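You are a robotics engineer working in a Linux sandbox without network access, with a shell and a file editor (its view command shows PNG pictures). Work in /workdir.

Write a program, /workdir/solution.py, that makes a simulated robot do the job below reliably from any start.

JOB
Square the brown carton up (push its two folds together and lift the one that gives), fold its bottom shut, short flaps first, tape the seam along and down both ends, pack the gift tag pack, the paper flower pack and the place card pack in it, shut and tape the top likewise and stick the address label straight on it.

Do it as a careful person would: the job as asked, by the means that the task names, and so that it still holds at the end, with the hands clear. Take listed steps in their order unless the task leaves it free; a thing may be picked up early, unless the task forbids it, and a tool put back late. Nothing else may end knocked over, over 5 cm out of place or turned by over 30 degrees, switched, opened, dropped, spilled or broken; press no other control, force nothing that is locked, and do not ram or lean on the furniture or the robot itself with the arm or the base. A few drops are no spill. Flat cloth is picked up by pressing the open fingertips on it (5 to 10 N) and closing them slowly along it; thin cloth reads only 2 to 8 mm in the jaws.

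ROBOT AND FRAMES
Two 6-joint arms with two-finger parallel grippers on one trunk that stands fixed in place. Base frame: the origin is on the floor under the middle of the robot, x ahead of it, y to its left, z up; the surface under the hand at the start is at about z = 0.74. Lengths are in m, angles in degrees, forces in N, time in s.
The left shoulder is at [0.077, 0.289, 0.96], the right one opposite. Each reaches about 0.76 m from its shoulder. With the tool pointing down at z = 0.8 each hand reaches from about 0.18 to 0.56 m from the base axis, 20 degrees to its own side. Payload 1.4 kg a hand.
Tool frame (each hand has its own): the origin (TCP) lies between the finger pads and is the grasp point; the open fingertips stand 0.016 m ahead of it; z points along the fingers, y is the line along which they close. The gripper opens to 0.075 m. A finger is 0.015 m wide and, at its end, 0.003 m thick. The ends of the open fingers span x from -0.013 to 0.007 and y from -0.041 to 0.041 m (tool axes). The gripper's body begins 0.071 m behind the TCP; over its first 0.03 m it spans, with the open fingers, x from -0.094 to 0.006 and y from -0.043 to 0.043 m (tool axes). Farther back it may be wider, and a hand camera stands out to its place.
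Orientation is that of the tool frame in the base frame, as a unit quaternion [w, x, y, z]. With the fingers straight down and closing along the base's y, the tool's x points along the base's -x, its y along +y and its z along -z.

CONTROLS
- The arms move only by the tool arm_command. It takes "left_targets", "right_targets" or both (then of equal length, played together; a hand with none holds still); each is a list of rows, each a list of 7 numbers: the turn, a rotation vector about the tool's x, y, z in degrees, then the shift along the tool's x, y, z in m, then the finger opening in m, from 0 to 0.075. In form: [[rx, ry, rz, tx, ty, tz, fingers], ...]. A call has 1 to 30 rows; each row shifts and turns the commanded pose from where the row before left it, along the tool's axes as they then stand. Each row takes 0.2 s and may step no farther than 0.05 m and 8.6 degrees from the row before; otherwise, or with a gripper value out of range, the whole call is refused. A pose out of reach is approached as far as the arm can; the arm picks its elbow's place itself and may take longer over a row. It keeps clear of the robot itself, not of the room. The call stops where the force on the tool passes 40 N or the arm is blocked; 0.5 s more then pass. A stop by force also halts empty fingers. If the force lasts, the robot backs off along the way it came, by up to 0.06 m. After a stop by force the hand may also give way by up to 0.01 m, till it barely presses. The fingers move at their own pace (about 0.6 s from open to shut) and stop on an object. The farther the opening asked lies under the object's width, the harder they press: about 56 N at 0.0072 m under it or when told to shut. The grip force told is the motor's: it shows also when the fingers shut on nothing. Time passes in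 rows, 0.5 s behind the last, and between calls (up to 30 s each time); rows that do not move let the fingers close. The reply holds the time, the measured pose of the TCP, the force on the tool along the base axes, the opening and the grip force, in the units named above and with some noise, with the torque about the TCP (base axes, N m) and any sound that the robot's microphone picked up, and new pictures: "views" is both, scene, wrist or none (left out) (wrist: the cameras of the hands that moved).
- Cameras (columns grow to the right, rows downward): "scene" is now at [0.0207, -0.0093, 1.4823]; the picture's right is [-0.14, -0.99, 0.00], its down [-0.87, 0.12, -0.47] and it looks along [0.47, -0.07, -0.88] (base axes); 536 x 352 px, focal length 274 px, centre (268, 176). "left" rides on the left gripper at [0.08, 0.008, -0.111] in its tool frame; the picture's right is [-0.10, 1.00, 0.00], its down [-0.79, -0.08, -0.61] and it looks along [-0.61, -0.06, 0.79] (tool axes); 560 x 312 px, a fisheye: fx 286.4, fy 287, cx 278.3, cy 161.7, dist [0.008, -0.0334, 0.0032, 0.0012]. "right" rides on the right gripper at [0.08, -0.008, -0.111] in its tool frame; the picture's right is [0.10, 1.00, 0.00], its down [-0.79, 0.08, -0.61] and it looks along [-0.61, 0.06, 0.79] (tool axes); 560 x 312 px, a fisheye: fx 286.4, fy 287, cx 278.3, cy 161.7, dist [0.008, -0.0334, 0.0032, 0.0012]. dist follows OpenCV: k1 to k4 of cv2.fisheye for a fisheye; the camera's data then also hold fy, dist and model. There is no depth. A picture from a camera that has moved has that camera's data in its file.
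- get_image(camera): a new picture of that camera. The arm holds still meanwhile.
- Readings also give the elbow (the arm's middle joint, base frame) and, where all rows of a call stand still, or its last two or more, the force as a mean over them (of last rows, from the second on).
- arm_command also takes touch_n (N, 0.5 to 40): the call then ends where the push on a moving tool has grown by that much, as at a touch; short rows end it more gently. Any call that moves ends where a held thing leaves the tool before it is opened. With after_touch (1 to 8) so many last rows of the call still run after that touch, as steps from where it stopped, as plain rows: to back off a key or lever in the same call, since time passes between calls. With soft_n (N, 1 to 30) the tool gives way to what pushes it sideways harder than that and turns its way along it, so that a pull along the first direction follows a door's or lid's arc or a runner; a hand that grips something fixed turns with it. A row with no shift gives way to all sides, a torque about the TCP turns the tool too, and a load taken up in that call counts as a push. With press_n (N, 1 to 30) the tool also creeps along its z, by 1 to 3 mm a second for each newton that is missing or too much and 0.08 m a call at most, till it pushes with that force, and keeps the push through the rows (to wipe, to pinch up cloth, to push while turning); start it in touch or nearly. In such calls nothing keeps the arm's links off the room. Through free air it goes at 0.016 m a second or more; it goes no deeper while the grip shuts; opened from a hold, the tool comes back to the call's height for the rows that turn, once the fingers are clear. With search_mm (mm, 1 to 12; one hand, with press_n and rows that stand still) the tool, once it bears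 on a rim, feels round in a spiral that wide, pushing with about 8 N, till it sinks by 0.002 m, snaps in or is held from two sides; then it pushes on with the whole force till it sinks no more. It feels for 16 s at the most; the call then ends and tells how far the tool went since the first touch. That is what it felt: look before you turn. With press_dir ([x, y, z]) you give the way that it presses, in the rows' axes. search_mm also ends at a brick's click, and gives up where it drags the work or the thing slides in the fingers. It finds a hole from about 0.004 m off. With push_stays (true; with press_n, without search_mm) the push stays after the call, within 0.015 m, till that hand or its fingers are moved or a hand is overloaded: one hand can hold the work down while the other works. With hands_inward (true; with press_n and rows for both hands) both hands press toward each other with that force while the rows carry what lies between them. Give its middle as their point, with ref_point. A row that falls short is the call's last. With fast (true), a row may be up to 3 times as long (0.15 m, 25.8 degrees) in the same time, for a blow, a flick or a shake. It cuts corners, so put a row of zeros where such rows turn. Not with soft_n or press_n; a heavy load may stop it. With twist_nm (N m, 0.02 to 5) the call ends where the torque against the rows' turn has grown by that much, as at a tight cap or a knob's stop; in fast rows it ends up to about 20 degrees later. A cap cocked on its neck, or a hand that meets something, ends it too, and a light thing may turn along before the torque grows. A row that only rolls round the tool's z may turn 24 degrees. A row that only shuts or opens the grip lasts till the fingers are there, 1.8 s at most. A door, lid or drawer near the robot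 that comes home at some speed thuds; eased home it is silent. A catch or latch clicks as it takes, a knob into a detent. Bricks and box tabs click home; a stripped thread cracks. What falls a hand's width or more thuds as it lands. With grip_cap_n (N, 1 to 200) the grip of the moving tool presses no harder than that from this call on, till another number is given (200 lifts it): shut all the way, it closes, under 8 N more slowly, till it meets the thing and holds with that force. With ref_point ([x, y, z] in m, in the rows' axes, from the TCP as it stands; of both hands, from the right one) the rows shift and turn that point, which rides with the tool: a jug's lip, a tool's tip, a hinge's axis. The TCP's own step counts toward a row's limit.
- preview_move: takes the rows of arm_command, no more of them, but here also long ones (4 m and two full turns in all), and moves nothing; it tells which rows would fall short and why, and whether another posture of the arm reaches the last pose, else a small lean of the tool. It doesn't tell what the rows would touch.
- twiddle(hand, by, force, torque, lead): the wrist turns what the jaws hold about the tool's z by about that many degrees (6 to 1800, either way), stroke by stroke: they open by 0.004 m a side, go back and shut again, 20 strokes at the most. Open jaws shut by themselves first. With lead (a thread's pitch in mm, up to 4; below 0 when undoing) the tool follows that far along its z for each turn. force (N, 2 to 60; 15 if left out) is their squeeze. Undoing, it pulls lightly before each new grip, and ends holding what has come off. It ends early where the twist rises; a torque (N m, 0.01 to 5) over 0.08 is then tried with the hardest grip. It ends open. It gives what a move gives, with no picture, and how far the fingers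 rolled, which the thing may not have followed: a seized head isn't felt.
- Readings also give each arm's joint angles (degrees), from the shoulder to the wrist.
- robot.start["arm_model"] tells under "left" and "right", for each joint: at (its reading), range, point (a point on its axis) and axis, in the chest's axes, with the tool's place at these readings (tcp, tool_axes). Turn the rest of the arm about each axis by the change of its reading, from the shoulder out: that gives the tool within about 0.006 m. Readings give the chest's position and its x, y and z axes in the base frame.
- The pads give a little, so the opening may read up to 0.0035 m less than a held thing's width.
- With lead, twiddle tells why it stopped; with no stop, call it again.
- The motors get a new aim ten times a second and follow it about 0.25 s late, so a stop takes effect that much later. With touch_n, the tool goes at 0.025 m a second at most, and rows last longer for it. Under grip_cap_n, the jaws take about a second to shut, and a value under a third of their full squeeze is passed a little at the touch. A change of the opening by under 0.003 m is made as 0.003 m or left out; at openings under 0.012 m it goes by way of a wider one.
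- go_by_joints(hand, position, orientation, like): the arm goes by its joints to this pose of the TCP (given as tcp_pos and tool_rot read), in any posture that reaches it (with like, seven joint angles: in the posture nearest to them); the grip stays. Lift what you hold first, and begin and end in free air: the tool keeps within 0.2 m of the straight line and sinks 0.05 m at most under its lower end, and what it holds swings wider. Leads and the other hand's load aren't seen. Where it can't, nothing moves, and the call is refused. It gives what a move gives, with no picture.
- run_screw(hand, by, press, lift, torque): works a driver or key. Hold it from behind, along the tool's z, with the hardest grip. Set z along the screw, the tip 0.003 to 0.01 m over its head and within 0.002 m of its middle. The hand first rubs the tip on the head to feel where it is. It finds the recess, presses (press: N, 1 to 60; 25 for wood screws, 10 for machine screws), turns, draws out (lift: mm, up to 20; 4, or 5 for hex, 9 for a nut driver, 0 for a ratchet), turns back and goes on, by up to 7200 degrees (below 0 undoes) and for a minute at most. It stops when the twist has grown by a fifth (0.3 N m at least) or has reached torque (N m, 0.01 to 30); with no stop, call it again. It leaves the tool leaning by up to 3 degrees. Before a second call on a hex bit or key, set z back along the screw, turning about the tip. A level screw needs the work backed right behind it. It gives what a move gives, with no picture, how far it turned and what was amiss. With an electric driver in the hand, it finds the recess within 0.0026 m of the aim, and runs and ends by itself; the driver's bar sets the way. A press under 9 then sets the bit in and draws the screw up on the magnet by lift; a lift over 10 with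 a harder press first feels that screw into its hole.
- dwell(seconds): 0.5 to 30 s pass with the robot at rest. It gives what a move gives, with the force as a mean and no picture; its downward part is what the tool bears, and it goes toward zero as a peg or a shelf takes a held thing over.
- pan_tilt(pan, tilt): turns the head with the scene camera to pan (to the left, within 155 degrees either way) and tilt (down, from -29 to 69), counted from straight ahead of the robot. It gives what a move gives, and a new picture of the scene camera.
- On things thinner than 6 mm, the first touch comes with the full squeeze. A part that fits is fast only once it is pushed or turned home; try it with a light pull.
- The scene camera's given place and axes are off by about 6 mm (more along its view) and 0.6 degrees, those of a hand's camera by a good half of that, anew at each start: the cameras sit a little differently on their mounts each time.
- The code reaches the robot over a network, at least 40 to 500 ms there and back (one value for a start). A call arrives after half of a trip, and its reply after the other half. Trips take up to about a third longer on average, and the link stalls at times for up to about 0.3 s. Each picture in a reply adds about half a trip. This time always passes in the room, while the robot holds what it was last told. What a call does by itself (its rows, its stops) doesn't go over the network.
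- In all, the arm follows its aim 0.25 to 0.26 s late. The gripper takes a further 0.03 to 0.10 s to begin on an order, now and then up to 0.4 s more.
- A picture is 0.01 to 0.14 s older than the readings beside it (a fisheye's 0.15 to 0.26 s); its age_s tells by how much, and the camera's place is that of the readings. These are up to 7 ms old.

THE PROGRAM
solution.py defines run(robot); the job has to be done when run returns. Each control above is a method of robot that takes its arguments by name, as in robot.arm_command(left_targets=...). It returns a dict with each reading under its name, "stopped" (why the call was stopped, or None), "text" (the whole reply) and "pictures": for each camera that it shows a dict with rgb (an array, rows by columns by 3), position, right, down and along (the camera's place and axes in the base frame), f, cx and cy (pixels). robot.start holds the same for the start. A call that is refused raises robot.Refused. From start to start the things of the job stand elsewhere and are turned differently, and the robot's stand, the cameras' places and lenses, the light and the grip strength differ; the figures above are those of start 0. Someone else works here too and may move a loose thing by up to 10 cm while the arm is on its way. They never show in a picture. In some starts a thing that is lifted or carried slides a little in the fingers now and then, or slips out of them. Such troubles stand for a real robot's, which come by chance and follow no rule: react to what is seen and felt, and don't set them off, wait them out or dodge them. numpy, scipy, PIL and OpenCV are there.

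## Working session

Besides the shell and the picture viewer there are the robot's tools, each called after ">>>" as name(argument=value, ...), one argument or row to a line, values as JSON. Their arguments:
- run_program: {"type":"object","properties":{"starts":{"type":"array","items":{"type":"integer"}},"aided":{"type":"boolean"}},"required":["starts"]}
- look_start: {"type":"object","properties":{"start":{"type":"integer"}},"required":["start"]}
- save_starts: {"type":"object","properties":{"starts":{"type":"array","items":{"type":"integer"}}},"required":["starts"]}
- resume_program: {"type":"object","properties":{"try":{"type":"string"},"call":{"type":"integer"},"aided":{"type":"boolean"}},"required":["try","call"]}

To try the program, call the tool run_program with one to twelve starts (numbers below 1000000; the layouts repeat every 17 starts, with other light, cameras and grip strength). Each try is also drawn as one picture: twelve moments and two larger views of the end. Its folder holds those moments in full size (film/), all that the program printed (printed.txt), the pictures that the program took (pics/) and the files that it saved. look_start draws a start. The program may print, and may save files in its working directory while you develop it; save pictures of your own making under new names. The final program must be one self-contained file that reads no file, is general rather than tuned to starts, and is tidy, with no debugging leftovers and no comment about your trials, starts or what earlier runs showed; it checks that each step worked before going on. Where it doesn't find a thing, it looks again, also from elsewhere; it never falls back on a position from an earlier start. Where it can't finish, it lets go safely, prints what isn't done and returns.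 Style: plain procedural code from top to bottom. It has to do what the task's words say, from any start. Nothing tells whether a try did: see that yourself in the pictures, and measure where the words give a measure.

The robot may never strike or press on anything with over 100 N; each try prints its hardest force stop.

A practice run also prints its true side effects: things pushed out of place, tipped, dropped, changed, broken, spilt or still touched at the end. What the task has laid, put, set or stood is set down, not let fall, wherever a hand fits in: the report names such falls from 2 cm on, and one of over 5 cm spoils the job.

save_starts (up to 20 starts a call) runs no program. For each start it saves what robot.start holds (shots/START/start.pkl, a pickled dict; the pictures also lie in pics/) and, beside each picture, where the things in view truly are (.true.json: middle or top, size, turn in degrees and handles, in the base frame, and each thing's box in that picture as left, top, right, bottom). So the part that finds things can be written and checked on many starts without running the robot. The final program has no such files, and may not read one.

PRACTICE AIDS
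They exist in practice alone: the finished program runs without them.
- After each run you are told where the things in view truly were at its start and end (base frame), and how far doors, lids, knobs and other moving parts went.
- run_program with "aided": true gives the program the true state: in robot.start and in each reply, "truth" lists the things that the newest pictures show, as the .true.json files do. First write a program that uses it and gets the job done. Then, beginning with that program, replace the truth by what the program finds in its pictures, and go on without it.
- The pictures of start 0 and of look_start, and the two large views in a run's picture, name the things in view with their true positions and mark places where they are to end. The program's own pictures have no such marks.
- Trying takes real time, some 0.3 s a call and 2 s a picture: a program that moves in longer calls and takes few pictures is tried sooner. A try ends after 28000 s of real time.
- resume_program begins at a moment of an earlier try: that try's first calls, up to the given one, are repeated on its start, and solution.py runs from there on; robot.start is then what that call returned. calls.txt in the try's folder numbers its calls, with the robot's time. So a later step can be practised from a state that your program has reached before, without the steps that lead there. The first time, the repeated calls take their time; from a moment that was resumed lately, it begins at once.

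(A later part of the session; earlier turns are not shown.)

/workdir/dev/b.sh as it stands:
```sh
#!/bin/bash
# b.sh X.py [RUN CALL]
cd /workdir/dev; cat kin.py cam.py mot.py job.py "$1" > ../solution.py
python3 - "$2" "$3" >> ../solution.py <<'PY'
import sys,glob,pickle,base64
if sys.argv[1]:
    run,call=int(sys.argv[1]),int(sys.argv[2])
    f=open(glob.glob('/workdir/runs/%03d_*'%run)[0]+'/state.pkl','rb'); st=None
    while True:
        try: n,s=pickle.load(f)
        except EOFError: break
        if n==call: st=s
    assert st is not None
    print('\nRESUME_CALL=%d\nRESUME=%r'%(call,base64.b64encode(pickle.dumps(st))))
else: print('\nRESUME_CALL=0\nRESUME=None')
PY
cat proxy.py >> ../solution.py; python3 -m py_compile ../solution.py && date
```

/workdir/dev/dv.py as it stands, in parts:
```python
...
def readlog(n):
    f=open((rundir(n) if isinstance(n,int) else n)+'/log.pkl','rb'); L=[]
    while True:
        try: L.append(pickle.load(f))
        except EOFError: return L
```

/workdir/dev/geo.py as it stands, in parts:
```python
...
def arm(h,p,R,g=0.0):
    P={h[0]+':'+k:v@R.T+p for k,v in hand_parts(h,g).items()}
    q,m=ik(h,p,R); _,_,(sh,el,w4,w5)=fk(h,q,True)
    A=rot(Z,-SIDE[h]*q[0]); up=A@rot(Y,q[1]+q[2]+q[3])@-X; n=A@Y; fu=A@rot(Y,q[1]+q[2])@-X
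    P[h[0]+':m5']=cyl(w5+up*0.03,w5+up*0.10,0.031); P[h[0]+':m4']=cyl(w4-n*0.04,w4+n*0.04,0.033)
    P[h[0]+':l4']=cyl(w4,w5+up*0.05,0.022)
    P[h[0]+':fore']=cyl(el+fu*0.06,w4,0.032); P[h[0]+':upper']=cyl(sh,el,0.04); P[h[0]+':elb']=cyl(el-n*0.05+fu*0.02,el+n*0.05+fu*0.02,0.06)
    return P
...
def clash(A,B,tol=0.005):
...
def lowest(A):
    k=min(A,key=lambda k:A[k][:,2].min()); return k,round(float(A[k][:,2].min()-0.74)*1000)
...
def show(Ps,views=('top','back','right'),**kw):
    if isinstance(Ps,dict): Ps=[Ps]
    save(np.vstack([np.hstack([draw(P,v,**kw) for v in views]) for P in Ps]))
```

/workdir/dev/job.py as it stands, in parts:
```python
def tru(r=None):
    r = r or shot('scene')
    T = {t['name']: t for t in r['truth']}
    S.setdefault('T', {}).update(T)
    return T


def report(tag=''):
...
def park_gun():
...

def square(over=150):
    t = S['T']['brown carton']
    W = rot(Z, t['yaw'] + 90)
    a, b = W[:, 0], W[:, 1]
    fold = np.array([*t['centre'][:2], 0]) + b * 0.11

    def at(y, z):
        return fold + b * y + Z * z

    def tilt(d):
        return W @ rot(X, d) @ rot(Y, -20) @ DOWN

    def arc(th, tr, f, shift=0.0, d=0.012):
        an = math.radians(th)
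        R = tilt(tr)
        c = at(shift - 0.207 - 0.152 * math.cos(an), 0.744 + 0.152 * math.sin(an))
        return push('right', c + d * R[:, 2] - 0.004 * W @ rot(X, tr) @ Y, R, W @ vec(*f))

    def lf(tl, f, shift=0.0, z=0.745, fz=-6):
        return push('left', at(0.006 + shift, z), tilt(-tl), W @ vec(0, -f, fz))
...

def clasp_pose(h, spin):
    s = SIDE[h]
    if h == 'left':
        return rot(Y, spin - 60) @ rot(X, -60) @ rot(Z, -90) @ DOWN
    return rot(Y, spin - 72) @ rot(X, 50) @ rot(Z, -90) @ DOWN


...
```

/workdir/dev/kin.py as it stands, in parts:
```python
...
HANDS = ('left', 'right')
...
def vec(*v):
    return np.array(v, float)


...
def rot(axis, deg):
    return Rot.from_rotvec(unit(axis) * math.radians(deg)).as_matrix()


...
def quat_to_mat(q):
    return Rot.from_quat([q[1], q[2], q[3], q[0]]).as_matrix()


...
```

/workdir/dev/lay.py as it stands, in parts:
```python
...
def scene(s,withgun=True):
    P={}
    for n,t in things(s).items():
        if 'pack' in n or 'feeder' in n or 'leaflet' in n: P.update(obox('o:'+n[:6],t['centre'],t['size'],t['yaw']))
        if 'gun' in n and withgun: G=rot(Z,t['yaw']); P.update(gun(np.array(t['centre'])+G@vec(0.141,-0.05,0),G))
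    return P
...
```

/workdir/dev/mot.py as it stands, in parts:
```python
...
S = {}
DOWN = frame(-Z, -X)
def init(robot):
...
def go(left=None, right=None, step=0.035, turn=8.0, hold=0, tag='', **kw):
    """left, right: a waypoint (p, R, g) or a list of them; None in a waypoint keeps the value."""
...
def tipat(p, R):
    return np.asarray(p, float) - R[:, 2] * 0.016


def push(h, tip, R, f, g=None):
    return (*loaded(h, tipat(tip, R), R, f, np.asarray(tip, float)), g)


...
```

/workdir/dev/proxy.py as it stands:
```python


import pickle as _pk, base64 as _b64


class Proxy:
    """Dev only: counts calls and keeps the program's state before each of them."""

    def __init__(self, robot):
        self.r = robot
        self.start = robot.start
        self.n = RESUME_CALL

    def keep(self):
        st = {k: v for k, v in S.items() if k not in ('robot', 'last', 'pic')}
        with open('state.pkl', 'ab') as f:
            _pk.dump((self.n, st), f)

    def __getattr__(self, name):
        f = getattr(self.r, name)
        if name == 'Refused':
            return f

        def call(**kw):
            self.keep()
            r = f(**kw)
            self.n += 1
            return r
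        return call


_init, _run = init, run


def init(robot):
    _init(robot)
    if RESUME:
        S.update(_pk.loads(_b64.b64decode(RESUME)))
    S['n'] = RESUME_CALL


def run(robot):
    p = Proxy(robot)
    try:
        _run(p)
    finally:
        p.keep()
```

```bash
cd /workdir/dev; cat e7.py p1.py t1.py v.py dv.py lay.py; cat geo.py; ls ../runs; ls ../runs/022*; cat ../runs/022*/printed.txt; cat ../runs/015*/printed.txt
```

```text
def wall_angle():
    r = shot('scene')
    a = [t['now'] if 'back' not in t['name'] else 180 - t['now'] for t in r['truth'] if t['name'].endswith('wall')]
    c = [(t['centre'], t['yaw'], t['tilt']) for t in r['truth'] if t['name'] == 'brown carton']
    print('   wall', a[:1], c)
    return a[0] if a else -1


def run(robot):
    init(robot)
    P = rot(Y, -20) @ DOWN
    x = 0.417
    RL = rot(X, -20) @ P
    RR = rot(X, 3) @ P
    def arc(th, tr, f, d=0.012):
        a = math.radians(th)
        R = rot(X, tr) @ P
        c = vec(x, -0.247 - 0.152 * math.cos(a), 0.744 + 0.152 * math.sin(a))
        return push('right', c + d * R[:, 2] - 0.004 * rot(X, tr) @ Y, R, f)
    def lf(tl, f):
        return push('left', [x, -0.034, 0.745], rot(X, -tl) @ P, [0, -f, -6])
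    go(left=(tipat([x, -0.036, 0.80], RL), RL, 0.0), right=(tipat([x, -0.420, 0.82], RR), RR, 0.0))
    go(left=(tipat([x, -0.034, 0.75], RL), RL, 0.0), right=(tipat([x, -0.420, 0.75], RR), RR, 0.0), step=0.02)
    go(left=push('left', [x, -0.034, 0.745], RL, [0, -2, -6]), right=push('right', [x, -0.418, 0.742], RR, [0, 0, -2]), step=0.01)
    f = 22
    go(left=lf(20, 18), right=push('right', [x, -0.398, 0.742], RR, [0, f, -1]), step=0.012, turn=4)
    go(left=[lf(20, 18), lf(20, 11), lf(20, 6), lf(22, 3), lf(28, 2), lf(34, 2), lf(40, 1)],
       right=[arc(9, 3, [0, 22, -1], 0.008), arc(16, 3, [0, 14, -1]), arc(30, 0, [0, 8, -1]), arc(45, -5, [0, 5, -2]), arc(60, -15, [0, 3, -2]), arc(75, -25, [0, 3, -3]), arc(90, -35, [0, 3, -6])], step=0.012, turn=4)
    wall_angle()
    go(right=arc(100, -40, [0, 3, -8]), step=0.012, turn=4)
    wall_angle()
    R = rot(X, -40) @ P
    go(left=[(tipat([x, -0.01, 0.79], R), R), (tipat([x - 0.05, 0.12, 0.90], R), R)])
    wall_angle()
    for th in (115, 135):
        go(right=arc(th, -35, [0, 1, -4]), step=0.012, turn=4)
        wall_angle()
    go(right=[arc(th, -30, [0, 0, -2]) for th in (120, 105, 90, 75, 60)], step=0.012, turn=4)
    R = rot(X, -10) @ P
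    go(right=(tipat([x, -0.40, 0.90], R), R), hold=3)
    wall_angle()


def run(robot):
    init(robot); S['quiet'] = 1
    tru(robot.start)
    park_gun()
    T = square()
    c = T.get('brown carton') or S['T']['brown carton']
    turn_over(vec(*c['centre'][:2], 0.817), c['yaw'] + 90, vec(0.42, -0.17, 0.861), -5, 1)
    report('stood')
def run(robot):
    init(robot)
    R0 = DOWN
    go(right=([0.385, -0.532, 0.86], R0), left=([0.33, 0.15, 0.96], DOWN))
    go(right=([0.385, -0.532, 0.764], R0), step=0.02)
    go(right=(None, None, 0.0), hold=2)
    G = rot(Z, 35)
    o = vec(0.36, -0.58, 0.769) - G @ vec(-0.2, 0.033, 0)
    p = o + G @ vec(-0.213, 0.033, -0.005)
    go(right=[([0.385, -0.532, 0.80], R0), (p + Z * 0.04, G @ R0), (p, G @ R0)], step=0.02)
    go(right=(None, None, 0.06), hold=2)
    go(right=[(p + Z * 0.09, G @ R0)] )
    go(right=jway('right', o + G @ GP + Z * 0.09, G @ GR), turn=8.5)
    go(right=(o + G @ GP, G @ GR), step=0.02, views='both', hold=1)
    truth(S['last'], 'gun')
    go(right=(None, None, 0.0), hold=2)
    go(right=gun_way(o + Z * 0.17, G), step=0.02)
    u = Y
    o1 = vec(0.49, -0.38, 0.765)
    RL = rot(X, -25) @ rot(Z, -90) @ DOWN
    go(right=jway('right', *gun_way(o1 + Z * 0.22, gun_axes(u, 60))[:2]), left=(tipat([0.42, -0.06, 0.80], RL), RL, 0.07))
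    go(right=gun_way(o1 + Z * 0.04, gun_axes(u, 60)), left=push('left', [0.42, -0.06, 0.752], RL, [0, 0, -8]), views='both', hold=2)
    truth(S['last'], 'gun')
    print(gun_read())
#!/usr/bin/env python3
"""v.py run cols scale sel... ; run = number or 'last'; sel = index into the sorted pictures (after the start's), a:b range, f<k> film; optional @x0,y0,x1,y1"""
import sys, os, glob
from PIL import Image, ImageDraw
run, cols, sc = sys.argv[1], int(sys.argv[2]), float(sys.argv[3])
d = sorted(glob.glob('/workdir/runs/*'))[-1] if run=='last' else glob.glob('/workdir/runs/%03d_*'%int(run))[0]
allp=[f for f in sorted(glob.glob(d+'/pics/*.png')) if not os.path.basename(f).startswith('000_')]
film=sorted(glob.glob(d+'/film/*.png'))
ims=[]
if os.path.exists('/workdir/pics/a.png'): os.remove('/workdir/pics/a.png')
for s in sys.argv[4:]:
    crop=None
    if '@' in s:
        s,c=s.split('@'); crop=[int(v) for v in c.split(',')]
    src=allp
    if s[0]=='f': src=film; s=s[1:]
    elif s[0] in 'slr':
        src=[f for f in allp if {'s':'scene','l':'left','r':'right'}[s[0]] in os.path.basename(f)]; s=s[1:]
    elif s[0]=='u':
        src=sorted(f for f in glob.glob(d+'/*.png')+glob.glob(d+'/*.jpg') if not f.endswith('film.png')); s=s[1:]
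    fs = src[slice(*[int(v) if v else None for v in s.split(':')])] if ':' in s else [src[int(s)]]
    for f in fs:
        im=Image.open(f).convert('RGB')
        if crop: im=im.crop(crop)
        im=im.resize((int(im.width*sc),int(im.height*sc)),Image.LANCZOS)
        n=os.path.basename(f)[:-4]
        dr=ImageDraw.Draw(im); dr.rectangle([0,0,6*len(n)+4,12],fill=(0,0,0)); dr.text((2,0),n,fill=(255,255,0))
        ims.append(im)
w=max(i.width for i in ims); h=max(i.height for i in ims)
rows=(len(ims)+cols-1)//cols
M=Image.new('RGB',(w*min(cols,len(ims)),h*rows))
for k,im in enumerate(ims): M.paste(im,((k%cols)*w,(k//cols)*h))
M.save('/workdir/pics/a.png'); print(d,len(allp),M.size)
import json, glob, pickle, os
exec(open('/workdir/dev/kin.py').read()); exec(open('/workdir/dev/cam.py').read())
from PIL import Image
np.set_printoptions(precision=4, suppress=True, linewidth=200)
def rundir(n): return glob.glob('/workdir/runs/%03d_*'%n)[0]
def load(f):
    if not f.endswith('.png'): f+='.png'
    p=json.load(open(f[:-4]+'.json')); p['position']=np.array(p['position']); p['rgb']=np.asarray(Image.open(f).convert('RGB')); return p
def topdown(pic,x0,x1,y0,y1,z,res=0.0005,grid=0.01):
    xs=np.arange(x1,x0,-res); ys=np.arange(y1,y0,-res)
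    P=np.stack(np.meshgrid(xs,ys,indexing='ij')+[np.full((len(xs),len(ys)),z)] if False else [*np.meshgrid(xs,ys,indexing='ij'),np.full((len(xs),len(ys)),z)],-1)
    uv=project(pic,P).astype(np.float32)
    im=cv2.remap(pic['rgb'],uv[...,0],uv[...,1],cv2.INTER_CUBIC)
    im=(np.clip(im/255.,0,1)**0.7*255).astype('uint8')
    if grid:
        for x in np.arange(np.ceil(x0/grid)*grid,x1,grid):
            for y in np.arange(np.ceil(y0/grid)*grid,y1,grid):
                cv2.circle(im,(int(round((y1-y)/res)),int(round((x1-x)/res))),1,(0,255,0),-1)
        for x in np.arange(np.ceil(x0/grid/2)*grid*2,x1,grid*2): cv2.putText(im,'%.2f'%x,(0,int((x1-x)/res)+4),0,0.4,(255,255,0))
        for y in np.arange(np.ceil(y0/grid/2)*grid*2,y1,grid*2): cv2.putText(im,'%.2f'%y,(int((y1-y)/res)-16,10),0,0.35,(255,255,0))
    return im
def save(im,n='a'): Image.fromarray(im).save('/workdir/pics/%s.png'%n)
def readlog(n):
    f=open((rundir(n) if isinstance(n,int) else n)+'/log.pkl','rb'); L=[]
    while True:
        try: L.append(pickle.load(f))
        except EOFError: return L
exec(open('/workdir/dev/geo.py').read())
def things(s):
    T={}
    for f in glob.glob('/workdir/shots/%d/pics/*.true.json'%s):
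        for t in json.load(open(f))['things']: T[t['name']]=t
    for d in glob.glob('/workdir/runs/021_start%d'%s):
        for t in readlog(d)[-1][4]['truth']: T[t['name']]=t
    if 'brown carton' not in T:
        t=T['brown carton inside']; T['brown carton']=dict(centre=list(np.array(t['top'])+rot(Z,t['yaw'])@vec(0,0.04,-0.076)),yaw=t['yaw'])
    return T
def scene(s,withgun=True):
    P={}
    for n,t in things(s).items():
        if 'pack' in n or 'feeder' in n or 'leaflet' in n: P.update(obox('o:'+n[:6],t['centre'],t['size'],t['yaw']))
        if 'gun' in n and withgun: G=rot(Z,t['yaw']); P.update(gun(np.array(t['centre'])+G@vec(0.141,-0.05,0),G))
    return P
if __name__=='__main__':
  ims=[]
  for s in range(17):
    T=things(s); im=np.full((190,300,3),255,np.uint8); k=250
    def px(p): return (int((0.38-p[1])*k),int((0.9-p[0])*k))
    def poly(v,c): cv2.fillConvexPoly(im,cv2.convexHull(np.array([px(p) for p in v])),c)
    for y in np.arange(-0.8,0.4,0.1): cv2.line(im,px((0.2,y)),px((0.9,y)),(225,225,225) if abs(y)>0.01 else (150,150,150))
    for x in np.arange(0.2,0.9,0.1): cv2.line(im,px((x,-0.8)),px((x,0.4)),(225,225,225) if abs(x-0.4)>0.01 else (150,150,150))
    c=T['brown carton']; R=rot(Z,c['yaw']); poly(boxpts((-0.11,-0.121,0),(0.26,0.121,0))@R.T+c['centre'],(210,170,110))
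    for n,v in scene(s).items(): poly(v,(90,120,230) if n[0]=='g' else (60,60,60) if 'label' in n else (200,200,200) if 'carton' in n else (220,80,120))
    cv2.putText(im,str(s),(2,14),0,0.5,(0,0,0)); ims.append(im)
  ims+= [np.zeros_like(im)]*3
  save(np.vstack([np.hstack(ims[i*5:i*5+5]) for i in range(4)]))
exec(open('/workdir/dev/dv.py').read())
from scipy.spatial import ConvexHull, cKDTree
DOWN = frame(-Z, -X)
def boxpts(lo,hi): return np.array([[x,y,z] for x in (lo[0],hi[0]) for y in (lo[1],hi[1]) for z in (lo[2],hi[2])],float)
def cyl(a,b,r,n=10):
    a=np.asarray(a,float); b=np.asarray(b,float); F=frame(b-a,[0.31,0.57,0.76]); t=np.arange(n)*2*np.pi/n
    c=r*(np.outer(np.cos(t),F[:,0])+np.outer(np.sin(t),F[:,1])); return np.vstack([a+c,b+c])
def hand_parts(h,g):
    P={}
    for s in (1,-1):
        f=[]
        for z,x0,t in ((0.016,-0.009,0.003),(-0.035,-0.058,0.014),(-0.065,-0.06,0.024)):
            for x in (x0,0.006):
                for y in (0,t): f.append((x,s*(g/2+y),z))
        P['f%+d'%s]=np.array(f)
        P['fb%+d'%s]=np.array([(x,s*(g/2+y),z) for x,z in ((-0.058,-0.035),(-0.095,-0.052),(-0.095,-0.07),(-0.058,-0.07)) for y in (0,0.022 if z<-0.05 else 0.014)])
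    P['body']=boxpts((-0.095,-0.043,-0.095),(0.005,0.043,-0.068))
    P['motor']=cyl((-0.045,0,-0.09),(-0.045,0,-0.195),0.029)
    P['boom']=cyl((-0.02,0,-0.122),(0.08,0.008*SIDE[h],-0.122),0.005,4)
    P['cam']=boxpts((0.07,0.008*SIDE[h]-0.015,-0.138),(0.105,0.008*SIDE[h]+0.015,-0.104))
    return P
def arm(h,p,R,g=0.0):
    P={h[0]+':'+k:v@R.T+p for k,v in hand_parts(h,g).items()}
    q,m=ik(h,p,R); _,_,(sh,el,w4,w5)=fk(h,q,True)
    A=rot(Z,-SIDE[h]*q[0]); up=A@rot(Y,q[1]+q[2]+q[3])@-X; n=A@Y; fu=A@rot(Y,q[1]+q[2])@-X
    P[h[0]+':m5']=cyl(w5+up*0.03,w5+up*0.10,0.031); P[h[0]+':m4']=cyl(w4-n*0.04,w4+n*0.04,0.033)
    P[h[0]+':l4']=cyl(w4,w5+up*0.05,0.022)
    P[h[0]+':fore']=cyl(el+fu*0.06,w4,0.032); P[h[0]+':upper']=cyl(sh,el,0.04); P[h[0]+':elb']=cyl(el-n*0.05+fu*0.02,el+n*0.05+fu*0.02,0.06)
    return P
def gun(o,G):
    """o: roller centre, G: gun axes"""
    P={'roller':cyl((0,0,-0.025),(0,0,0.025),0.0125),'roll':cyl((-0.108,0.0575,-0.025),(-0.108,0.0575,0.025),0.055,16),'handle':boxpts((-0.295,0.021,-0.016),(-0.175,0.045,0.016)),
       'blade':boxpts((-0.022,0.012,-0.025),(-0.011,0.023,0.025)),'plate':np.array([(x,y,z) for x,y in ((0,-0.005),(0,0.02),(-0.1,0.07),(-0.19,0.06),(-0.19,0.025)) for z in (-0.029,-0.026)])}
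    return {'g:'+k:v@G.T+o for k,v in P.items()}
def carton(o,C,th=90,B=(0,0,0,0),T=(0,0,0,0)):
    """o centre of box; C columns: length (to the left wall), width (front->back wall), height (bottom->top). flap angles: front, left, back, right"""
    L,W,H,t,fl=0.22,0.15,0.091,0.003,0.074
    d=vec(-math.cos(math.radians(th)),math.sin(math.radians(th)),0)*W
    c=[vec(-L/2,-W/2,0),vec(L/2,-W/2,0)]; c+=[c[1]+d,c[0]+d]
    P={}
    for k,n in enumerate('flbr'):
        a,b=c[k],c[(k+1)%4]; e=unit(b-a); inn=np.cross(Z,e)
        P['c:'+n]=np.array([p+inn*w+Z*z for p in (a,b) for w in (0,t) for z in (-H/2,H/2)])
        for s,A,nm in ((-1,B,'B'),(1,T,'T')):
            an=math.radians(A[k]); f=Z*s*math.cos(an)+inn*math.sin(an); nn=inn*math.cos(an)-Z*s*math.sin(an)
            P['c:'+n+nm]=np.array([p+Z*s*(H/2-0.003*(k%2))+f*u+nn*w for p in (a+e*0.003,b-e*0.003) for w in (0,t) for u in (0,fl)])
    return {k:v@C.T+o for k,v in P.items()}
def obox(name,c,size,yaw):
    s=np.array(size)/2; return {name:boxpts(-s,s)@rot(Z,yaw).T+np.array(c)}
def scene(s,withgun=True):
    P={}
    T={}
    for f in glob.glob('/workdir/shots/%d/pics/*.true.json'%s):
        for t in json.load(open(f))['things']: T[t['name']]=t
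    for n,t in T.items():
        if 'pack' in n or 'feeder' in n or 'leaflet' in n: P.update(obox('o:'+n[:6],t['centre'],t['size'],t['yaw']))
        if 'gun' in n and withgun: G=rot(Z,t['yaw']); P.update(gun(np.array(t['centre'])+G@vec(0.141,-0.05,0),G))
    return P
def _samp(v):
    H=ConvexHull(v); pts=[v]
    for s in H.simplices:
        for a,b in ((0,1),(1,2),(0,2)):
            n=int(np.linalg.norm(v[s[a]]-v[s[b]])/0.006)+1
            pts.append(v[s[a]]+np.linspace(0,1,n+1)[:,None]*(v[s[b]]-v[s[a]]))
    return np.vstack(pts),H.equations
def clash(A,B,tol=0.005):
    out=[]
    SA={k:None for k in A}; SB={k:None for k in B}
    for a,va in A.items():
        for b,vb in B.items():
            if (va.min(0)-tol>vb.max(0)).any() or (vb.min(0)-tol>va.max(0)).any(): continue
            if SA[a] is None: SA[a]=_samp(va)
            if SB[b] is None: SB[b]=_samp(vb)
            d=min((SA[a][0]@SB[b][1][:,:3].T+SB[b][1][:,3]).max(1).min(),(SB[b][0]@SA[a][1][:,:3].T+SA[a][1][:,3]).max(1).min())
            if d<tol: out.append('%s-%s %.0f'%(a,b,d*1000))
    return out
def lowest(A):
    k=min(A,key=lambda k:A[k][:,2].min()); return k,round(float(A[k][:,2].min()-0.74)*1000)
COL={'l':(90,200,90),'r':(220,90,90),'c':(210,170,110),'g':(90,120,230),'o':(170,170,170)}
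def draw(P,view,centre=(0.38,-0.15,0.85),size=420,scale=700):
    F={'top':np.array([-Y,-X,-Z]),'back':np.array([-Y,-Z,X]),'right':np.array([X,-Z,Y])}[view] if isinstance(view,str) else None
    if F is None:
        a=unit(view); r=unit(np.cross(a,Z)); F=np.array([r,np.cross(a,r),a])
    im=np.full((size,size,3),255,np.uint8); zb=np.full((size,size),9.0,np.float32)
    P=dict(P); P['t:']=boxpts((0.27,-0.8,0.72),(0.9,0.45,0.74))
    gy,gx=np.mgrid[:size,:size]
    for k,v in P.items():
        c=(v-centre)@F.T; uv=c[:,:2]*scale+size/2; H=ConvexHull(c)
        for s,e in zip(H.simplices,H.equations):
            if e[2]>-1e-4: continue
            m=np.zeros((size,size),np.uint8); cv2.fillConvexPoly(m,np.round(uv[s]).astype(np.int32),1); m=m>0
            d=np.clip(-(e[0]*(gx[m]-size/2)/scale+e[1]*(gy[m]-size/2)/scale+e[3])/e[2],c[s,2].min(),c[s,2].max())
            ok=d<zb[m]; idx=(gy[m][ok],gx[m][ok]); zb[idx]=d[ok]
            im[idx]=np.array(COL.get(k[0],(240,230,210)))*(0.65+0.35*abs(e[:3]@unit([0.3,0.5,0.8])))
    ed=np.abs(cv2.Laplacian(zb,cv2.CV_32F))>0.004; im[ed]=im[ed]//2
    return im
def show(Ps,views=('top','back','right'),**kw):
    if isinstance(Ps,dict): Ps=[Ps]
    save(np.vstack([np.hstack([draw(P,v,**kw) for v in views]) for P in Ps]))
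002_start0
003_start0
004_start0
005_start0
006_start0
007_start0
008_start0
009_start0
010_start0
011_start0
012_start0
013_start0
014_start0
015_start0
016_start0
017_start0
018_start0
019_start0
020_start0
021_start1
021_start5
021_start6
021_start7
021_start8
021_start9
022_start0
calls.txt
film
film.png
log.pkl
pics
printed.txt
solution.py
state.pkl
     stopped in row 19 (left hand): the force on the tool passed its limit at 50 N (the readings are from after the stop); the commanded pose is now the measured one
#12 pic scene
    100 wall [74.7] [0.422, -0.135, 0.743] -92.0 1 in [0.382, -0.134, 0.819] bB 0 fB 0 lB 0 rB 0 bT 0 fT 0 lT 0 []
#15 pic scene
    over wall [21.5] [0.411, -0.075, 0.754] -87.0 7 in [0.372, -0.086, 0.831] bB -0 fB 1 lB 0 rB 0 bT -0 fT 1 lT -0 []
#17 pic scene
    rest wall [21.5] [0.411, -0.075, 0.754] -87.0 7 in [0.372, -0.086, 0.831] bB -0 fB 1 lB 0 rB 0 bT -0 lT -0 []
   !! reach left -3.8 [ 25.  42. 156. -91.  56. -74.]
     left hand out of reach, approached as far as the arm can: row 4 (row 4: joint 4 at its end (1 is at the shoulder); short by 0.017 m and 0.0 degrees)
   !! reach left -3.7 [ 31.  42. 152. -91.  57. -72.]
     left hand out of reach, approached as far as the arm can: row 6 (row 6: joint 4 at its end (1 is at the shoulder); short by 0.007 m and 2.0 degrees)
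   !! reach right -1.2 [-22.  46.  86.  84.  45.  67.]
#23 pic scene
    turned wall [8.] [0.411, -0.072, 0.755] -87.0 7 in [0.372, -0.083, 0.831] bB -0 fB 1 lB 0 rB 0 bT -0 fT 1 lT 0 []
   !! reach right -2.7 [-28.  53.  80.  86.  51.  62.]
#25 pic scene
    stood wall [8.] [0.411, -0.072, 0.755] -87.0 7 in [0.372, -0.083, 0.831] bB -0 fB 1 lB 0 rB 0 bT -0 fT 1 lT 0 []
#1 t2  l [ 0.411 -0.031  0.813] e [-1.  0. -1.] [ 0.  0. -0.] F [-2.7, 2.5, 0.9] g 0.0 43.0
#1 t2  r [ 0.41  -0.422  0.833] e [-2. -1. -2.] [-0. -0.  0.] F [-3.3, 2.2, 1.2] g 0.0 43.0
#2 t4  l [ 0.412 -0.028  0.764] e [ 0.  1. -0.] [0. 0. 0.] F [-0.1, -0.9, 1.0] g 0.0 43.0
#2 t4  r [ 0.411 -0.421  0.766] e [-0. -1.  1.] [-0. -0.  0.] F [-0.7, 0.1, 1.7] g 0.0 43.3
#3 t5  l [ 0.409 -0.029  0.76 ] e [ 5. -3.  7.] [-1. -1.  0.] F [-1.8, 4.5, 11.8] g 0.0 43.2
#3 t5  r [ 0.41 -0.42  0.76] e [ 1. -1.  4.] [-0. -0.  0.] F [-1.0, -0.7, 11.2] g 0.0 42.5
#4 t7  l [ 0.409 -0.034  0.763] e [ -6.  50. -26.] [13.  2.  3.] F [-4.1, 21.8, 10.5] g 0.0 42.8
#4 t7  r [ 0.407 -0.396  0.759] e [ 20. -71.  -6.] [-20.  -4.   0.] F [-2.0, -27.7, 10.3] g 0.0 42.8
#5 t12  l [ 0.408 -0.022  0.758] e [ 6. -8. 14.] [-3. -1. -1.] F [-2.3, 10.1, 18.4] g 0.0 43.0
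#5 t12  r [ 0.415 -0.248  0.904] e [ -1. -16.  14.] [-6.  0.  1.] F [-3.6, -3.9, 9.6] g 0.0 43.1
#6 pic scene
   wall [86.4] [([0.421, -0.137, 0.743], -89.0, 1)]
#7 t13  r [ 0.414 -0.22   0.902] e [ -3. -19.  19.] [-7.  1.  2.] F [-2.7, -2.1, 13.6] g 0.0 43.1
#8 pic scene
   wall [97.0] [([0.421, -0.137, 0.743], -89.0, 1)]
#9 t16  l [0.362 0.13  0.91 ] e [ 0.  1. -1.] [0. 0. 0.] F [3.0, -0.9, 1.2] g 0.0 43.0
#10 pic scene
   wall [96.1] [([0.421, -0.137, 0.742], -89.0, 0)]
#11 t17  r [ 0.412 -0.183  0.888] e [-3. -8.  8.] [-3.  1.  1.] F [-2.1, -1.1, 5.0] g 0.0 43.1
#12 pic scene
   wall [113.2] [([0.421, -0.134, 0.742], -89.0, 0)]
#13 t19  r [ 0.412 -0.14   0.854] e [-4. -8.  4.] [-2.  1.  1.] F [-0.8, -2.7, 1.5] g 0.0 42.6
#14 pic scene
   wall [133.7] [([0.421, -0.135, 0.743], -89.0, 1)]
#15 t24  r [ 0.413 -0.321  0.879] e [-1.  1.  1.] [-0. -0. -0.] F [0.7, 0.7, -0.2] g 0.0 43.1
#16 t25  r [ 0.411 -0.396  0.915] e [-0.  1.  1.] [-0. -0. -0.] F [-0.1, -1.2, -0.9] g 0.0 42.9
#17 pic scene
   wall [72.9] [([0.421, -0.127, 0.742], -90.0, 0)]
```

```bash
cd /workdir/dev; cat > /tmp/a.py <<'E'
exec(open('/workdir/dev/lay.py').read().split("if __name__")[0])
L=readlog(22)
for n,k,tag,cmd,r,p in L[5:12]:
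    if k=='go':
        for h in cmd:
            print(n,h,r[h+'_tcp_pos'],r[h+'_ft_force'],r[h+'_ft_torque'],r[h+'_joint angles'], cmd[h][0])
r=L[9][4]
print(r['text'])
P={}
for h in HANDS: P.update(arm(h,np.array(r[h+'_tcp_pos']),quat_to_mat(r[h+'_tool_rot'])))
sc=scene(0,False)
print(clash({k:v for k,v in P.items() if k[0]=='l'},sc,0.02), lowest(P))
print(clash({k:v for k,v in P.items() if k[0]=='l'},{k:v for k,v in P.items() if k[0]=='r'},0.04))
P.update(sc); show(P)
E
python3 /tmp/a.py; cat ../runs/022*/calls.txt | head -20
```

```text
6 left [0.4114, -0.0287, 0.8129] [-1.3, 0.3, 0.9] [-0.01, 0.05, -0.03] [38.8, 37.5, 0.0, 97.4, 17.2, 87.9, 42.8] [ 0.4115 -0.0309  0.8141]
6 right [0.4103, -0.4202, 0.8357] [4.0, -1.7, -0.4] [-0.03, 0.05, 0.0] [-21.0, 22.1, 0.0, 111.9, 28.4, 80.4, -19.0] [ 0.4115 -0.4208  0.835 ]
7 left [0.4123, -0.0287, 0.7635] [-0.7, 0.3, 2.2] [0.04, 0.04, 0.06] [38.7, 43.9, 0.0, 99.5, 8.8, 87.9, 42.8] [ 0.4115 -0.0289  0.7641]
7 right [0.4116, -0.421, 0.7676] [-2.6, 1.8, 1.3] [0.01, 0.03, -0.06] [-21.1, 31.3, 0.0, 116.8, 14.1, 80.4, -19.0] [ 0.4115 -0.4208  0.765 ]
8 left [0.41, -0.0296, 0.7607] [-1.8, 3.7, 9.6] [0.01, 0.01, -0.01] [38.9, 44.1, 0.0, 99.6, 8.6, 87.7, 42.9] [ 0.4041 -0.0254  0.7532]
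8 right [0.4101, -0.4192, 0.7604] [-1.4, 0.2, 6.6] [0.03, 0.05, 0.02] [-20.8, 32.3, 0.0, 117.4, 12.7, 80.6, -18.9] [ 0.4089 -0.4183  0.7557]
9 left [0.41, -0.0342, 0.7629] [-4.4, 21.1, 12.2] [0.36, 0.04, 0.06] [38.9, 44.1, 0.0, 99.6, 7.8, 86.3, 42.0] [ 0.4146 -0.084   0.789 ]
9 right [0.4047, -0.3958, 0.7584] [-3.6, -28.7, 11.8] [0.16, 0.01, 0.12] [-17.9, 31.4, 0.0, 119.4, 12.6, 80.3, -17.4] [ 0.3863 -0.3251  0.7648]
10 left [0.41, -0.0233, 0.7616] [0.5, 2.6, 6.6] [0.09, 0.09, 0.04] [37.0, 42.7, 0.0, 104.0, 3.4, 84.1, 43.9] [ 0.4123 -0.0821  0.7735]
10 right [0.4118, -0.335, 0.8946] [-0.7, -1.0, 1.1] [-0.04, 0.03, 0.0] [6.5, 13.9, 0.0, 112.4, 35.1, 115.8, -2.7] [ 0.4157 -0.2946  0.8951]
11 right [0.4126, -0.2749, 0.8991] [-3.4, -6.8, 9.2] [-0.01, 0.02, 0.04] [21.3, 22.7, 0.0, 103.7, 46.3, 131.6, 10.5] [ 0.4154 -0.2581  0.8835]
t: 20.9
left_tcp_pos: [0.41, -0.0233, 0.7616]
left_tool_rot: [0.163, -0.045, 0.964, -0.205]
left_ft_force: [0.5, 2.6, 6.6]
left_ft_torque: [0.09, 0.09, 0.04]
left_finger_gap: 0.0
left_gripper_force: 39.5
left_joint angles: [37.0, 42.7, 0.0, 104.0, 3.4, 84.1, 43.9]
left_elbow: [0.219, 0.1799, 1.1541]
right_tcp_pos: [0.4118, -0.335, 0.8946]
right_tool_rot: [0.165, -0.041, 0.962, -0.215]
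right_ft_force: [-0.7, -1.0, 1.1]
right_ft_torque: [-0.04, 0.03, 0.0]
right_finger_gap: 0.0
right_gripper_force: 42.7
right_joint angles: [6.5, 13.9, 0.0, 112.4, 35.1, 115.8, -2.7]
right_elbow: [0.143, -0.291, 1.216]
left joints allow a turn about the tool's z of: [170.0, -70.0]
right joints allow a turn about the tool's z of: [120.0, -120.0]
chest position: [-0.0001, -0.0001, 0.9599]
chest axes: [[1.0, 0.0, 0.0001], [0.0, 1.0, 0.0], [-0.0001, 0.0, 1.0]]
head pan, tilt: [-7.9, 61.8]
stops so far: 1, the hardest at 50 N
stopped in row 19 (left hand): the force on the tool passed its limit at 50 N (the readings are from after the stop); the commanded pose is now the measured one
['l:f+1-o:gift t 11'] ('l:f+1', 5)
[]
1 3.4 s arm_command
2 5.0 s arm_command
3 7.4 s arm_command
4 8.8 s arm_command
5 9.9 s arm_command
6 11.9 s arm_command
7 13.3 s arm_command
8 14.3 s arm_command
9 16.7 s arm_command
10 20.9 s arm_command
11 22.9 s arm_command
12 23.0 s get_image
13 25.5 s arm_command
14 28.7 s arm_command
15 28.8 s get_image
16 33.6 s arm_command
17 33.7 s get_image
18 38.2 s arm_command
19 39.6 s arm_command
20 41.4 s arm_command
```

View /workdir/pics/a.png

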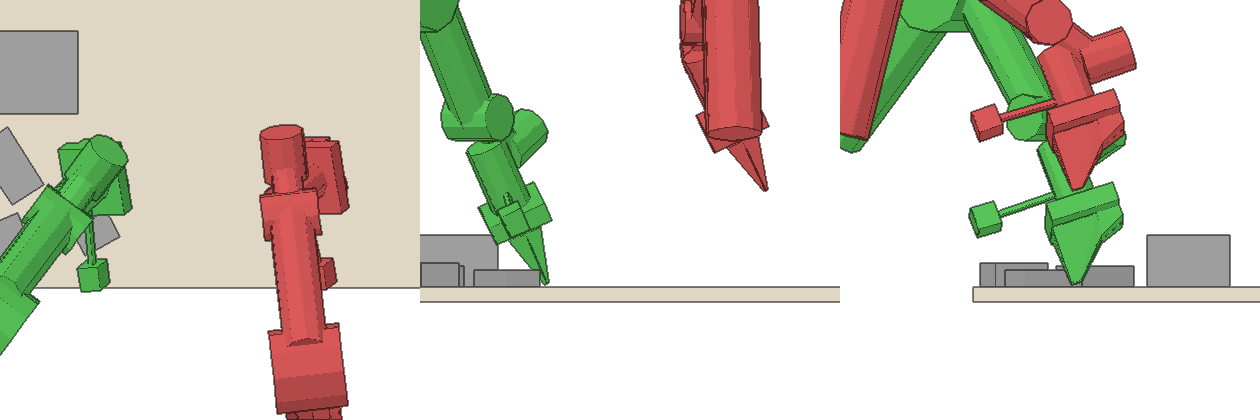

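```bash
cd /workdir/dev; python3 - <<'E'
s=open('job.py').read()
a=s.index("    go(left=[lf(20, 18), lf(20, 11)")
b=s.index("def clasp_pose")
s=s[:a]+'''    go(left=[lf(20, 18), lf(20, 11), lf(20, 6, fz=-4), lf(20, 3, fz=-2), lf(20, 2, z=0.747, fz=0)],
       right=[arc(9, 3, [0, 22, -1], 0, 0.008), arc(16, 3, [0, 14, -1]), arc(30, 0, [0, 8, -1]), arc(45, -5, [0, 4, -1]), arc(60, -15, [0, 3, -1])], step=0.012, turn=4)
    go(left=[lf(20, 2, z=0.752, fz=0), lf(22, 2, z=0.76, fz=0)], right=[arc(72, -22, [0, 3, -1]), arc(84, -30, [0, 3, -1])], step=0.012, turn=4)
    report('84')
    go(left=lf(25, 3, -shift, z=0.76, fz=0), right=arc(84, -30, [0, 2, -1], -shift), step=0.012, turn=4)
    report('shifted')
    go(left=lf(35, 1, -shift + 0.002, z=0.756, fz=0), right=arc(98, -40, [0, 3, -8], -shift), step=0.012, turn=4)
    report('98')
    R = tilt(-35)
    go(left=[(tipat(at(0.035 - shift, 0.81), R), R), (tipat(at(0.16, 0.92) - a * 0.05, R), R)])
    go(right=[arc(th, -35, [0, 1, -4], -shift) for th in (115, 130, 140, over)], step=0.012, turn=4)
    report('over')
    go(right=[arc(th, -30, [0, 0, -1], -shift) for th in (135, 120, 105, 90)] + [(tipat(at(-0.25 - shift, 0.91), tilt(-25)), tilt(-25)), (tipat(at(-0.30 - shift, 0.93), tilt(-10)), tilt(-10))], step=0.015, turn=5)
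    return report('rest')


'''+s[b:]
s=s.replace("def square(over=150):","def square(over=151, shift=0.055):")
open('job.py','w').write(s)
E
cat > p1.py <<'E'


def run(robot):
    init(robot); S['quiet'] = 1
    tru(robot.start)
    park_gun(); S['quiet'] = 0
    T = square()
E
./b.sh p1.py
```

```text
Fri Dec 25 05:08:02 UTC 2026
```

>>> run_program(
  starts=[0],
  aided=true,
)

```text
start 0: the program ran to its end; ended at 36 s after 21 calls; force stops 0; side effects: none; picture: runs/023_start0/film.png
truly, at the start (base frame, m): brown carton middle [0.417, -0.15, 0.742], turned -90.0 degrees; gift tag pack middle [0.37, 0.026, 0.752], turned 28.0 degrees; brown carton inside top [0.377, -0.15, 0.818], turned -90.0 degrees; paper flower pack middle [0.328, 0.137, 0.757], turned -158.0 degrees; place card pack middle [0.443, 0.137, 0.755], turned -147.0 degrees; address label middle [0.544, 0.1, 0.815], turned -90.0 degrees; brown carton front bottom flap middle [0.333, -0.15, 0.742], turned to 0.0 degrees (shut 90.0, open 0.0); brown carton left bottom flap middle [0.337, -0.115, 0.748], turned to 0.0 degrees (shut 90.0, open 0.0); brown carton back bottom flap middle [0.333, -0.3, 0.751], turned to 0.0 degrees (shut 90.0, open 0.0); brown carton left wall middle [0.417, -0.115, 0.748], turned to 2.0 degrees (shut 90.0, open 0.0); brown carton back wall middle [0.417, -0.3, 0.751], turned to 178.0 degrees (shut 90.0, open 0.0); brown carton front top flap middle [0.501, -0.15, 0.742], turned to 0.0 degrees (shut 90.0, open 0.0); brown carton left top flap middle [0.497, -0.115, 0.748], turned to 0.0 degrees (shut 90.0, open 0.0); brown carton back top flap middle [0.501, -0.3, 0.751], turned to 0.0 degrees (shut 90.0, open 0.0); label feeder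 middle [0.577, 0.1, 0.777], turned -90.0 degrees; blue tape gun middle [0.457, -0.515, 0.769], turned 0.0 degrees
truly, at the end (base frame, m): brown carton middle [0.422, -0.179, 0.742], turned -91.0 degrees; gift tag pack middle [0.37, 0.026, 0.752], turned 28.0 degrees; brown carton inside top [0.382, -0.179, 0.818], turned -91.0 degrees; paper flower pack middle [0.328, 0.137, 0.757], turned -158.0 degrees; place card pack middle [0.443, 0.137, 0.755], turned -147.0 degrees; address label middle [0.544, 0.1, 0.815], turned -90.0 degrees; brown carton right wall middle [0.42, -0.303, 0.817], turned to 80.8 degrees (shut 90.0, open 0.0); brown carton right bottom flap middle [0.34, -0.302, 0.817], turned to -0.0 degrees (shut 90.0, open 0.0); brown carton right top flap middle [0.5, -0.304, 0.817], turned to -0.0 degrees (shut 90.0, open 0.0); brown carton back wall middle [0.421, -0.203, 0.894], turned to 99.2 degrees (shut 90.0, open 0.0); brown carton back bottom flap middle [0.337, -0.202, 0.894], turned to 0.0 degrees (shut 90.0, open 0.0); blue tape gun middle [0.4, -0.525, 0.769], turned 33.0 degrees; brown carton back top flap middle [0.505, -0.205, 0.894], turned to 0.0 degrees (shut 90.0, open 0.0); brown carton left bottom flap middle [0.343, -0.078, 0.818], turned to 0.0 degrees (shut 90.0, open 0.0); brown carton left wall middle [0.423, -0.079, 0.818], turned to 80.8 degrees (shut 90.0, open 0.0); label feeder middle [0.577, 0.1, 0.777], turned -90.0 degrees
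truly, parts that move: brown carton front bottom flap turns from 90 (shut) to 0 (open) degrees: 0 at the start, 0 to 0.1 on the way, 0.1 at the end; brown carton left bottom flap turns from 90 (shut) to 0 (open) degrees: 0 at the start, 0 to 0 on the way, 0 at the end; brown carton back bottom flap turns from 90 (shut) to 0 (open) degrees: 0 at the start, 0 to 0 on the way, 0 at the end; brown carton left wall turns from 90 (shut) to 0 (open) degrees: 2 at the start, 2 to 135 on the way, 80.8 at the end; brown carton back wall turns from 90 (shut) to 0 (open) degrees: 178 at the start, 45 to 178 on the way, 99.2 at the end; brown carton front top flap turns from 90 (shut) to 0 (open) degrees: 0 at the start, 0 to 0.1 on the way, 0.1 at the end; brown carton left top flap turns from 90 (shut) to 0 (open) degrees: 0 at the start, 0 to 0 on the way, 0 at the end; brown carton back top flap turns from 90 (shut) to 0 (open) degrees: 0 at the start, 0 to 0 on the way, 0 at the end
#6 t12  l [ 0.411 -0.029  0.813] e [-0.  2. -1.] [0. 0. 0.] F [-3.2, 2.0, 0.3] g 0.0 39.2
#6 t12  r [ 0.411 -0.42   0.835] e [-1.  1.  0.] [0. 0. 0.] F [-1.1, 0.2, -0.4] g 0.0 43.5
#7 t13  l [ 0.412 -0.029  0.764] e [ 0.  0. -0.] [0. 0. 0.] F [-0.7, 0.6, 1.2] g 0.0 39.6
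#7 t13  r [ 0.412 -0.42   0.768] e [1. 0. 3.] [ 0.  0. -0.] F [-1.9, 0.9, 1.6] g 0.0 43.3
#8 t14  l [ 0.41  -0.029  0.761] e [ 6. -4.  7.] [-1. -1.  0.] F [-2.7, 4.6, 10.2] g 0.0 39.5
#8 t14  r [ 0.411 -0.419  0.76 ] e [ 2. -1.  5.] [-0. -0.  0.] F [-0.2, -0.4, 8.4] g 0.0 42.9
#9 t17  l [ 0.41  -0.034  0.763] e [ -5.  50. -26.] [13.  2.  2.] F [-5.8, 23.7, 12.3] g 0.0 38.8
#9 t17  r [ 0.406 -0.396  0.758] e [ 19. -71.  -7.] [-20.  -4.   0.] F [-3.2, -28.6, 11.7] g 0.0 42.0
#10 t20  l [ 0.411 -0.03   0.763] e [-3.  7. -2.] [ 2.  1. -0.] F [1.2, 1.4, 2.1] g 0.0 39.5
#10 t20  r [ 0.419 -0.331  0.883] e [  4. -14.   6.] [-4. -1. -0.] F [-1.6, -4.8, 3.5] g 0.0 42.7
#11 t22  l [ 0.409 -0.027  0.77 ] e [-4.  9. -8.] [3. 1. 0.] F [2.4, -0.6, -2.9] g 0.0 39.6
#11 t22  r [ 0.417 -0.269  0.904] e [ -1. -14.   8.] [-4. -0.  1.] F [-1.1, -3.6, 4.0] g 0.0 43.3
#12 pic scene
    84 wall [80.6] [0.421, -0.137, 0.746] -90.0 2 in [0.381, -0.14, 0.823] bB 0 fB 0 lB 0 rB -0 bT 0 fT 0 lT 0 []
#13 t24  l [ 0.413 -0.077  0.771] e [-0. 16. -9.] [4. 1. 1.] F [-2.2, 5.4, -0.6] g 0.0 39.7
#13 t24  r [ 0.416 -0.324  0.904] e [ -0. -11.   7.] [-4. -0. -0.] F [3.1, -2.2, 6.8] g 0.0 43.4
#14 pic scene
    shifted wall [79.3] [0.423, -0.187, 0.746] -91.0 2 in [0.383, -0.189, 0.823] bB 0 fB 0 lB 0 rB -0 bT 0 fT 0 lT 0 []
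#15 t26  l [ 0.412 -0.074  0.764] e [-0.  7. -7.] [3. 0. 0.] F [-1.1, 3.1, 1.1] g 0.0 39.3
#15 t26  r [ 0.416 -0.284  0.904] e [  0. -20.  20.] [-8. -0.  1.] F [-2.3, -3.6, 13.2] g 0.0 42.8
#16 pic scene
    98 wall [91.6] [0.422, -0.186, 0.743] -91.0 1 in [0.383, -0.187, 0.82] bB 0 fB 0 lB 0 rB -0 bT 0 fT 0 lT 0 []
#17 t28  l [0.362 0.13  0.932] e [ 1.  1. -0.] [0. 0. 0.] F [1.3, 0.0, -2.0] g 0.0 39.0
#18 t32  r [ 0.415 -0.187  0.846] e [ -1. -26.  30.] [-10.   0.   3.] F [-1.1, -0.4, 24.6] g 0.0 42.8
#19 pic scene
    over wall [135.] [0.422, -0.18, 0.742] -91.0 0 in [0.382, -0.18, 0.818] bB 0 fB 0 lB 0 rB -0 bT 0 fT 0 rT -0 []
#20 t36  r [ 0.413 -0.391  0.946] e [2. 1. 1.] [-0. -0. -0.] F [1.2, 0.1, 0.3] g 0.0 42.8
#21 pic scene
    rest wall [80.8] [0.422, -0.179, 0.742] -91.0 0 in [0.382, -0.179, 0.818] bB 0 fB 0 lB 0 rB -0 bT 0 lT 0 []
```

```bash
cd /workdir/dev; cat > p2.py <<'E'


def run(robot):
    init(robot); S['quiet'] = 0
    W = rot(Z, 0); a, b = X, Y
    fold = vec(0.417, -0.04, 0); shift = 0.055
    def at(y, z):
        return fold + b * y + Z * z
    def tilt(d):
        return W @ rot(X, d) @ rot(Y, -20) @ DOWN
    def arc(th, tr, f, shift=0.0, d=0.012):
        an = math.radians(th)
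        R = tilt(tr)
        c = at(shift - 0.207 - 0.152 * math.cos(an), 0.744 + 0.152 * math.sin(an))
        return push('right', c + d * R[:, 2] - 0.004 * W @ rot(X, tr) @ Y, R, W @ vec(*f))
    shift = 0.047
    for wait in (0, 10):
        go(right=[arc(th, -35, [0, 1, -4], -shift) for th in (100, 115, 128, 138)], step=0.012, turn=4)
        if wait:
            robot.dwell(seconds=wait)
        report('over')
        go(right=[arc(th, -30, [0, 0, -1], -shift) for th in (120, 105, 90, 75, 65)], step=0.015, turn=5)
        report('rest')
        robot.dwell(seconds=5)
        report('rest 5 s')
        if not wait:
            go(right=[arc(th, -30, [0, 2, -2], -shift) for th in (75, 90)], step=0.015, turn=5)
E
./b.sh p2.py 23 17
```

```text
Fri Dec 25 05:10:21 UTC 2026
```

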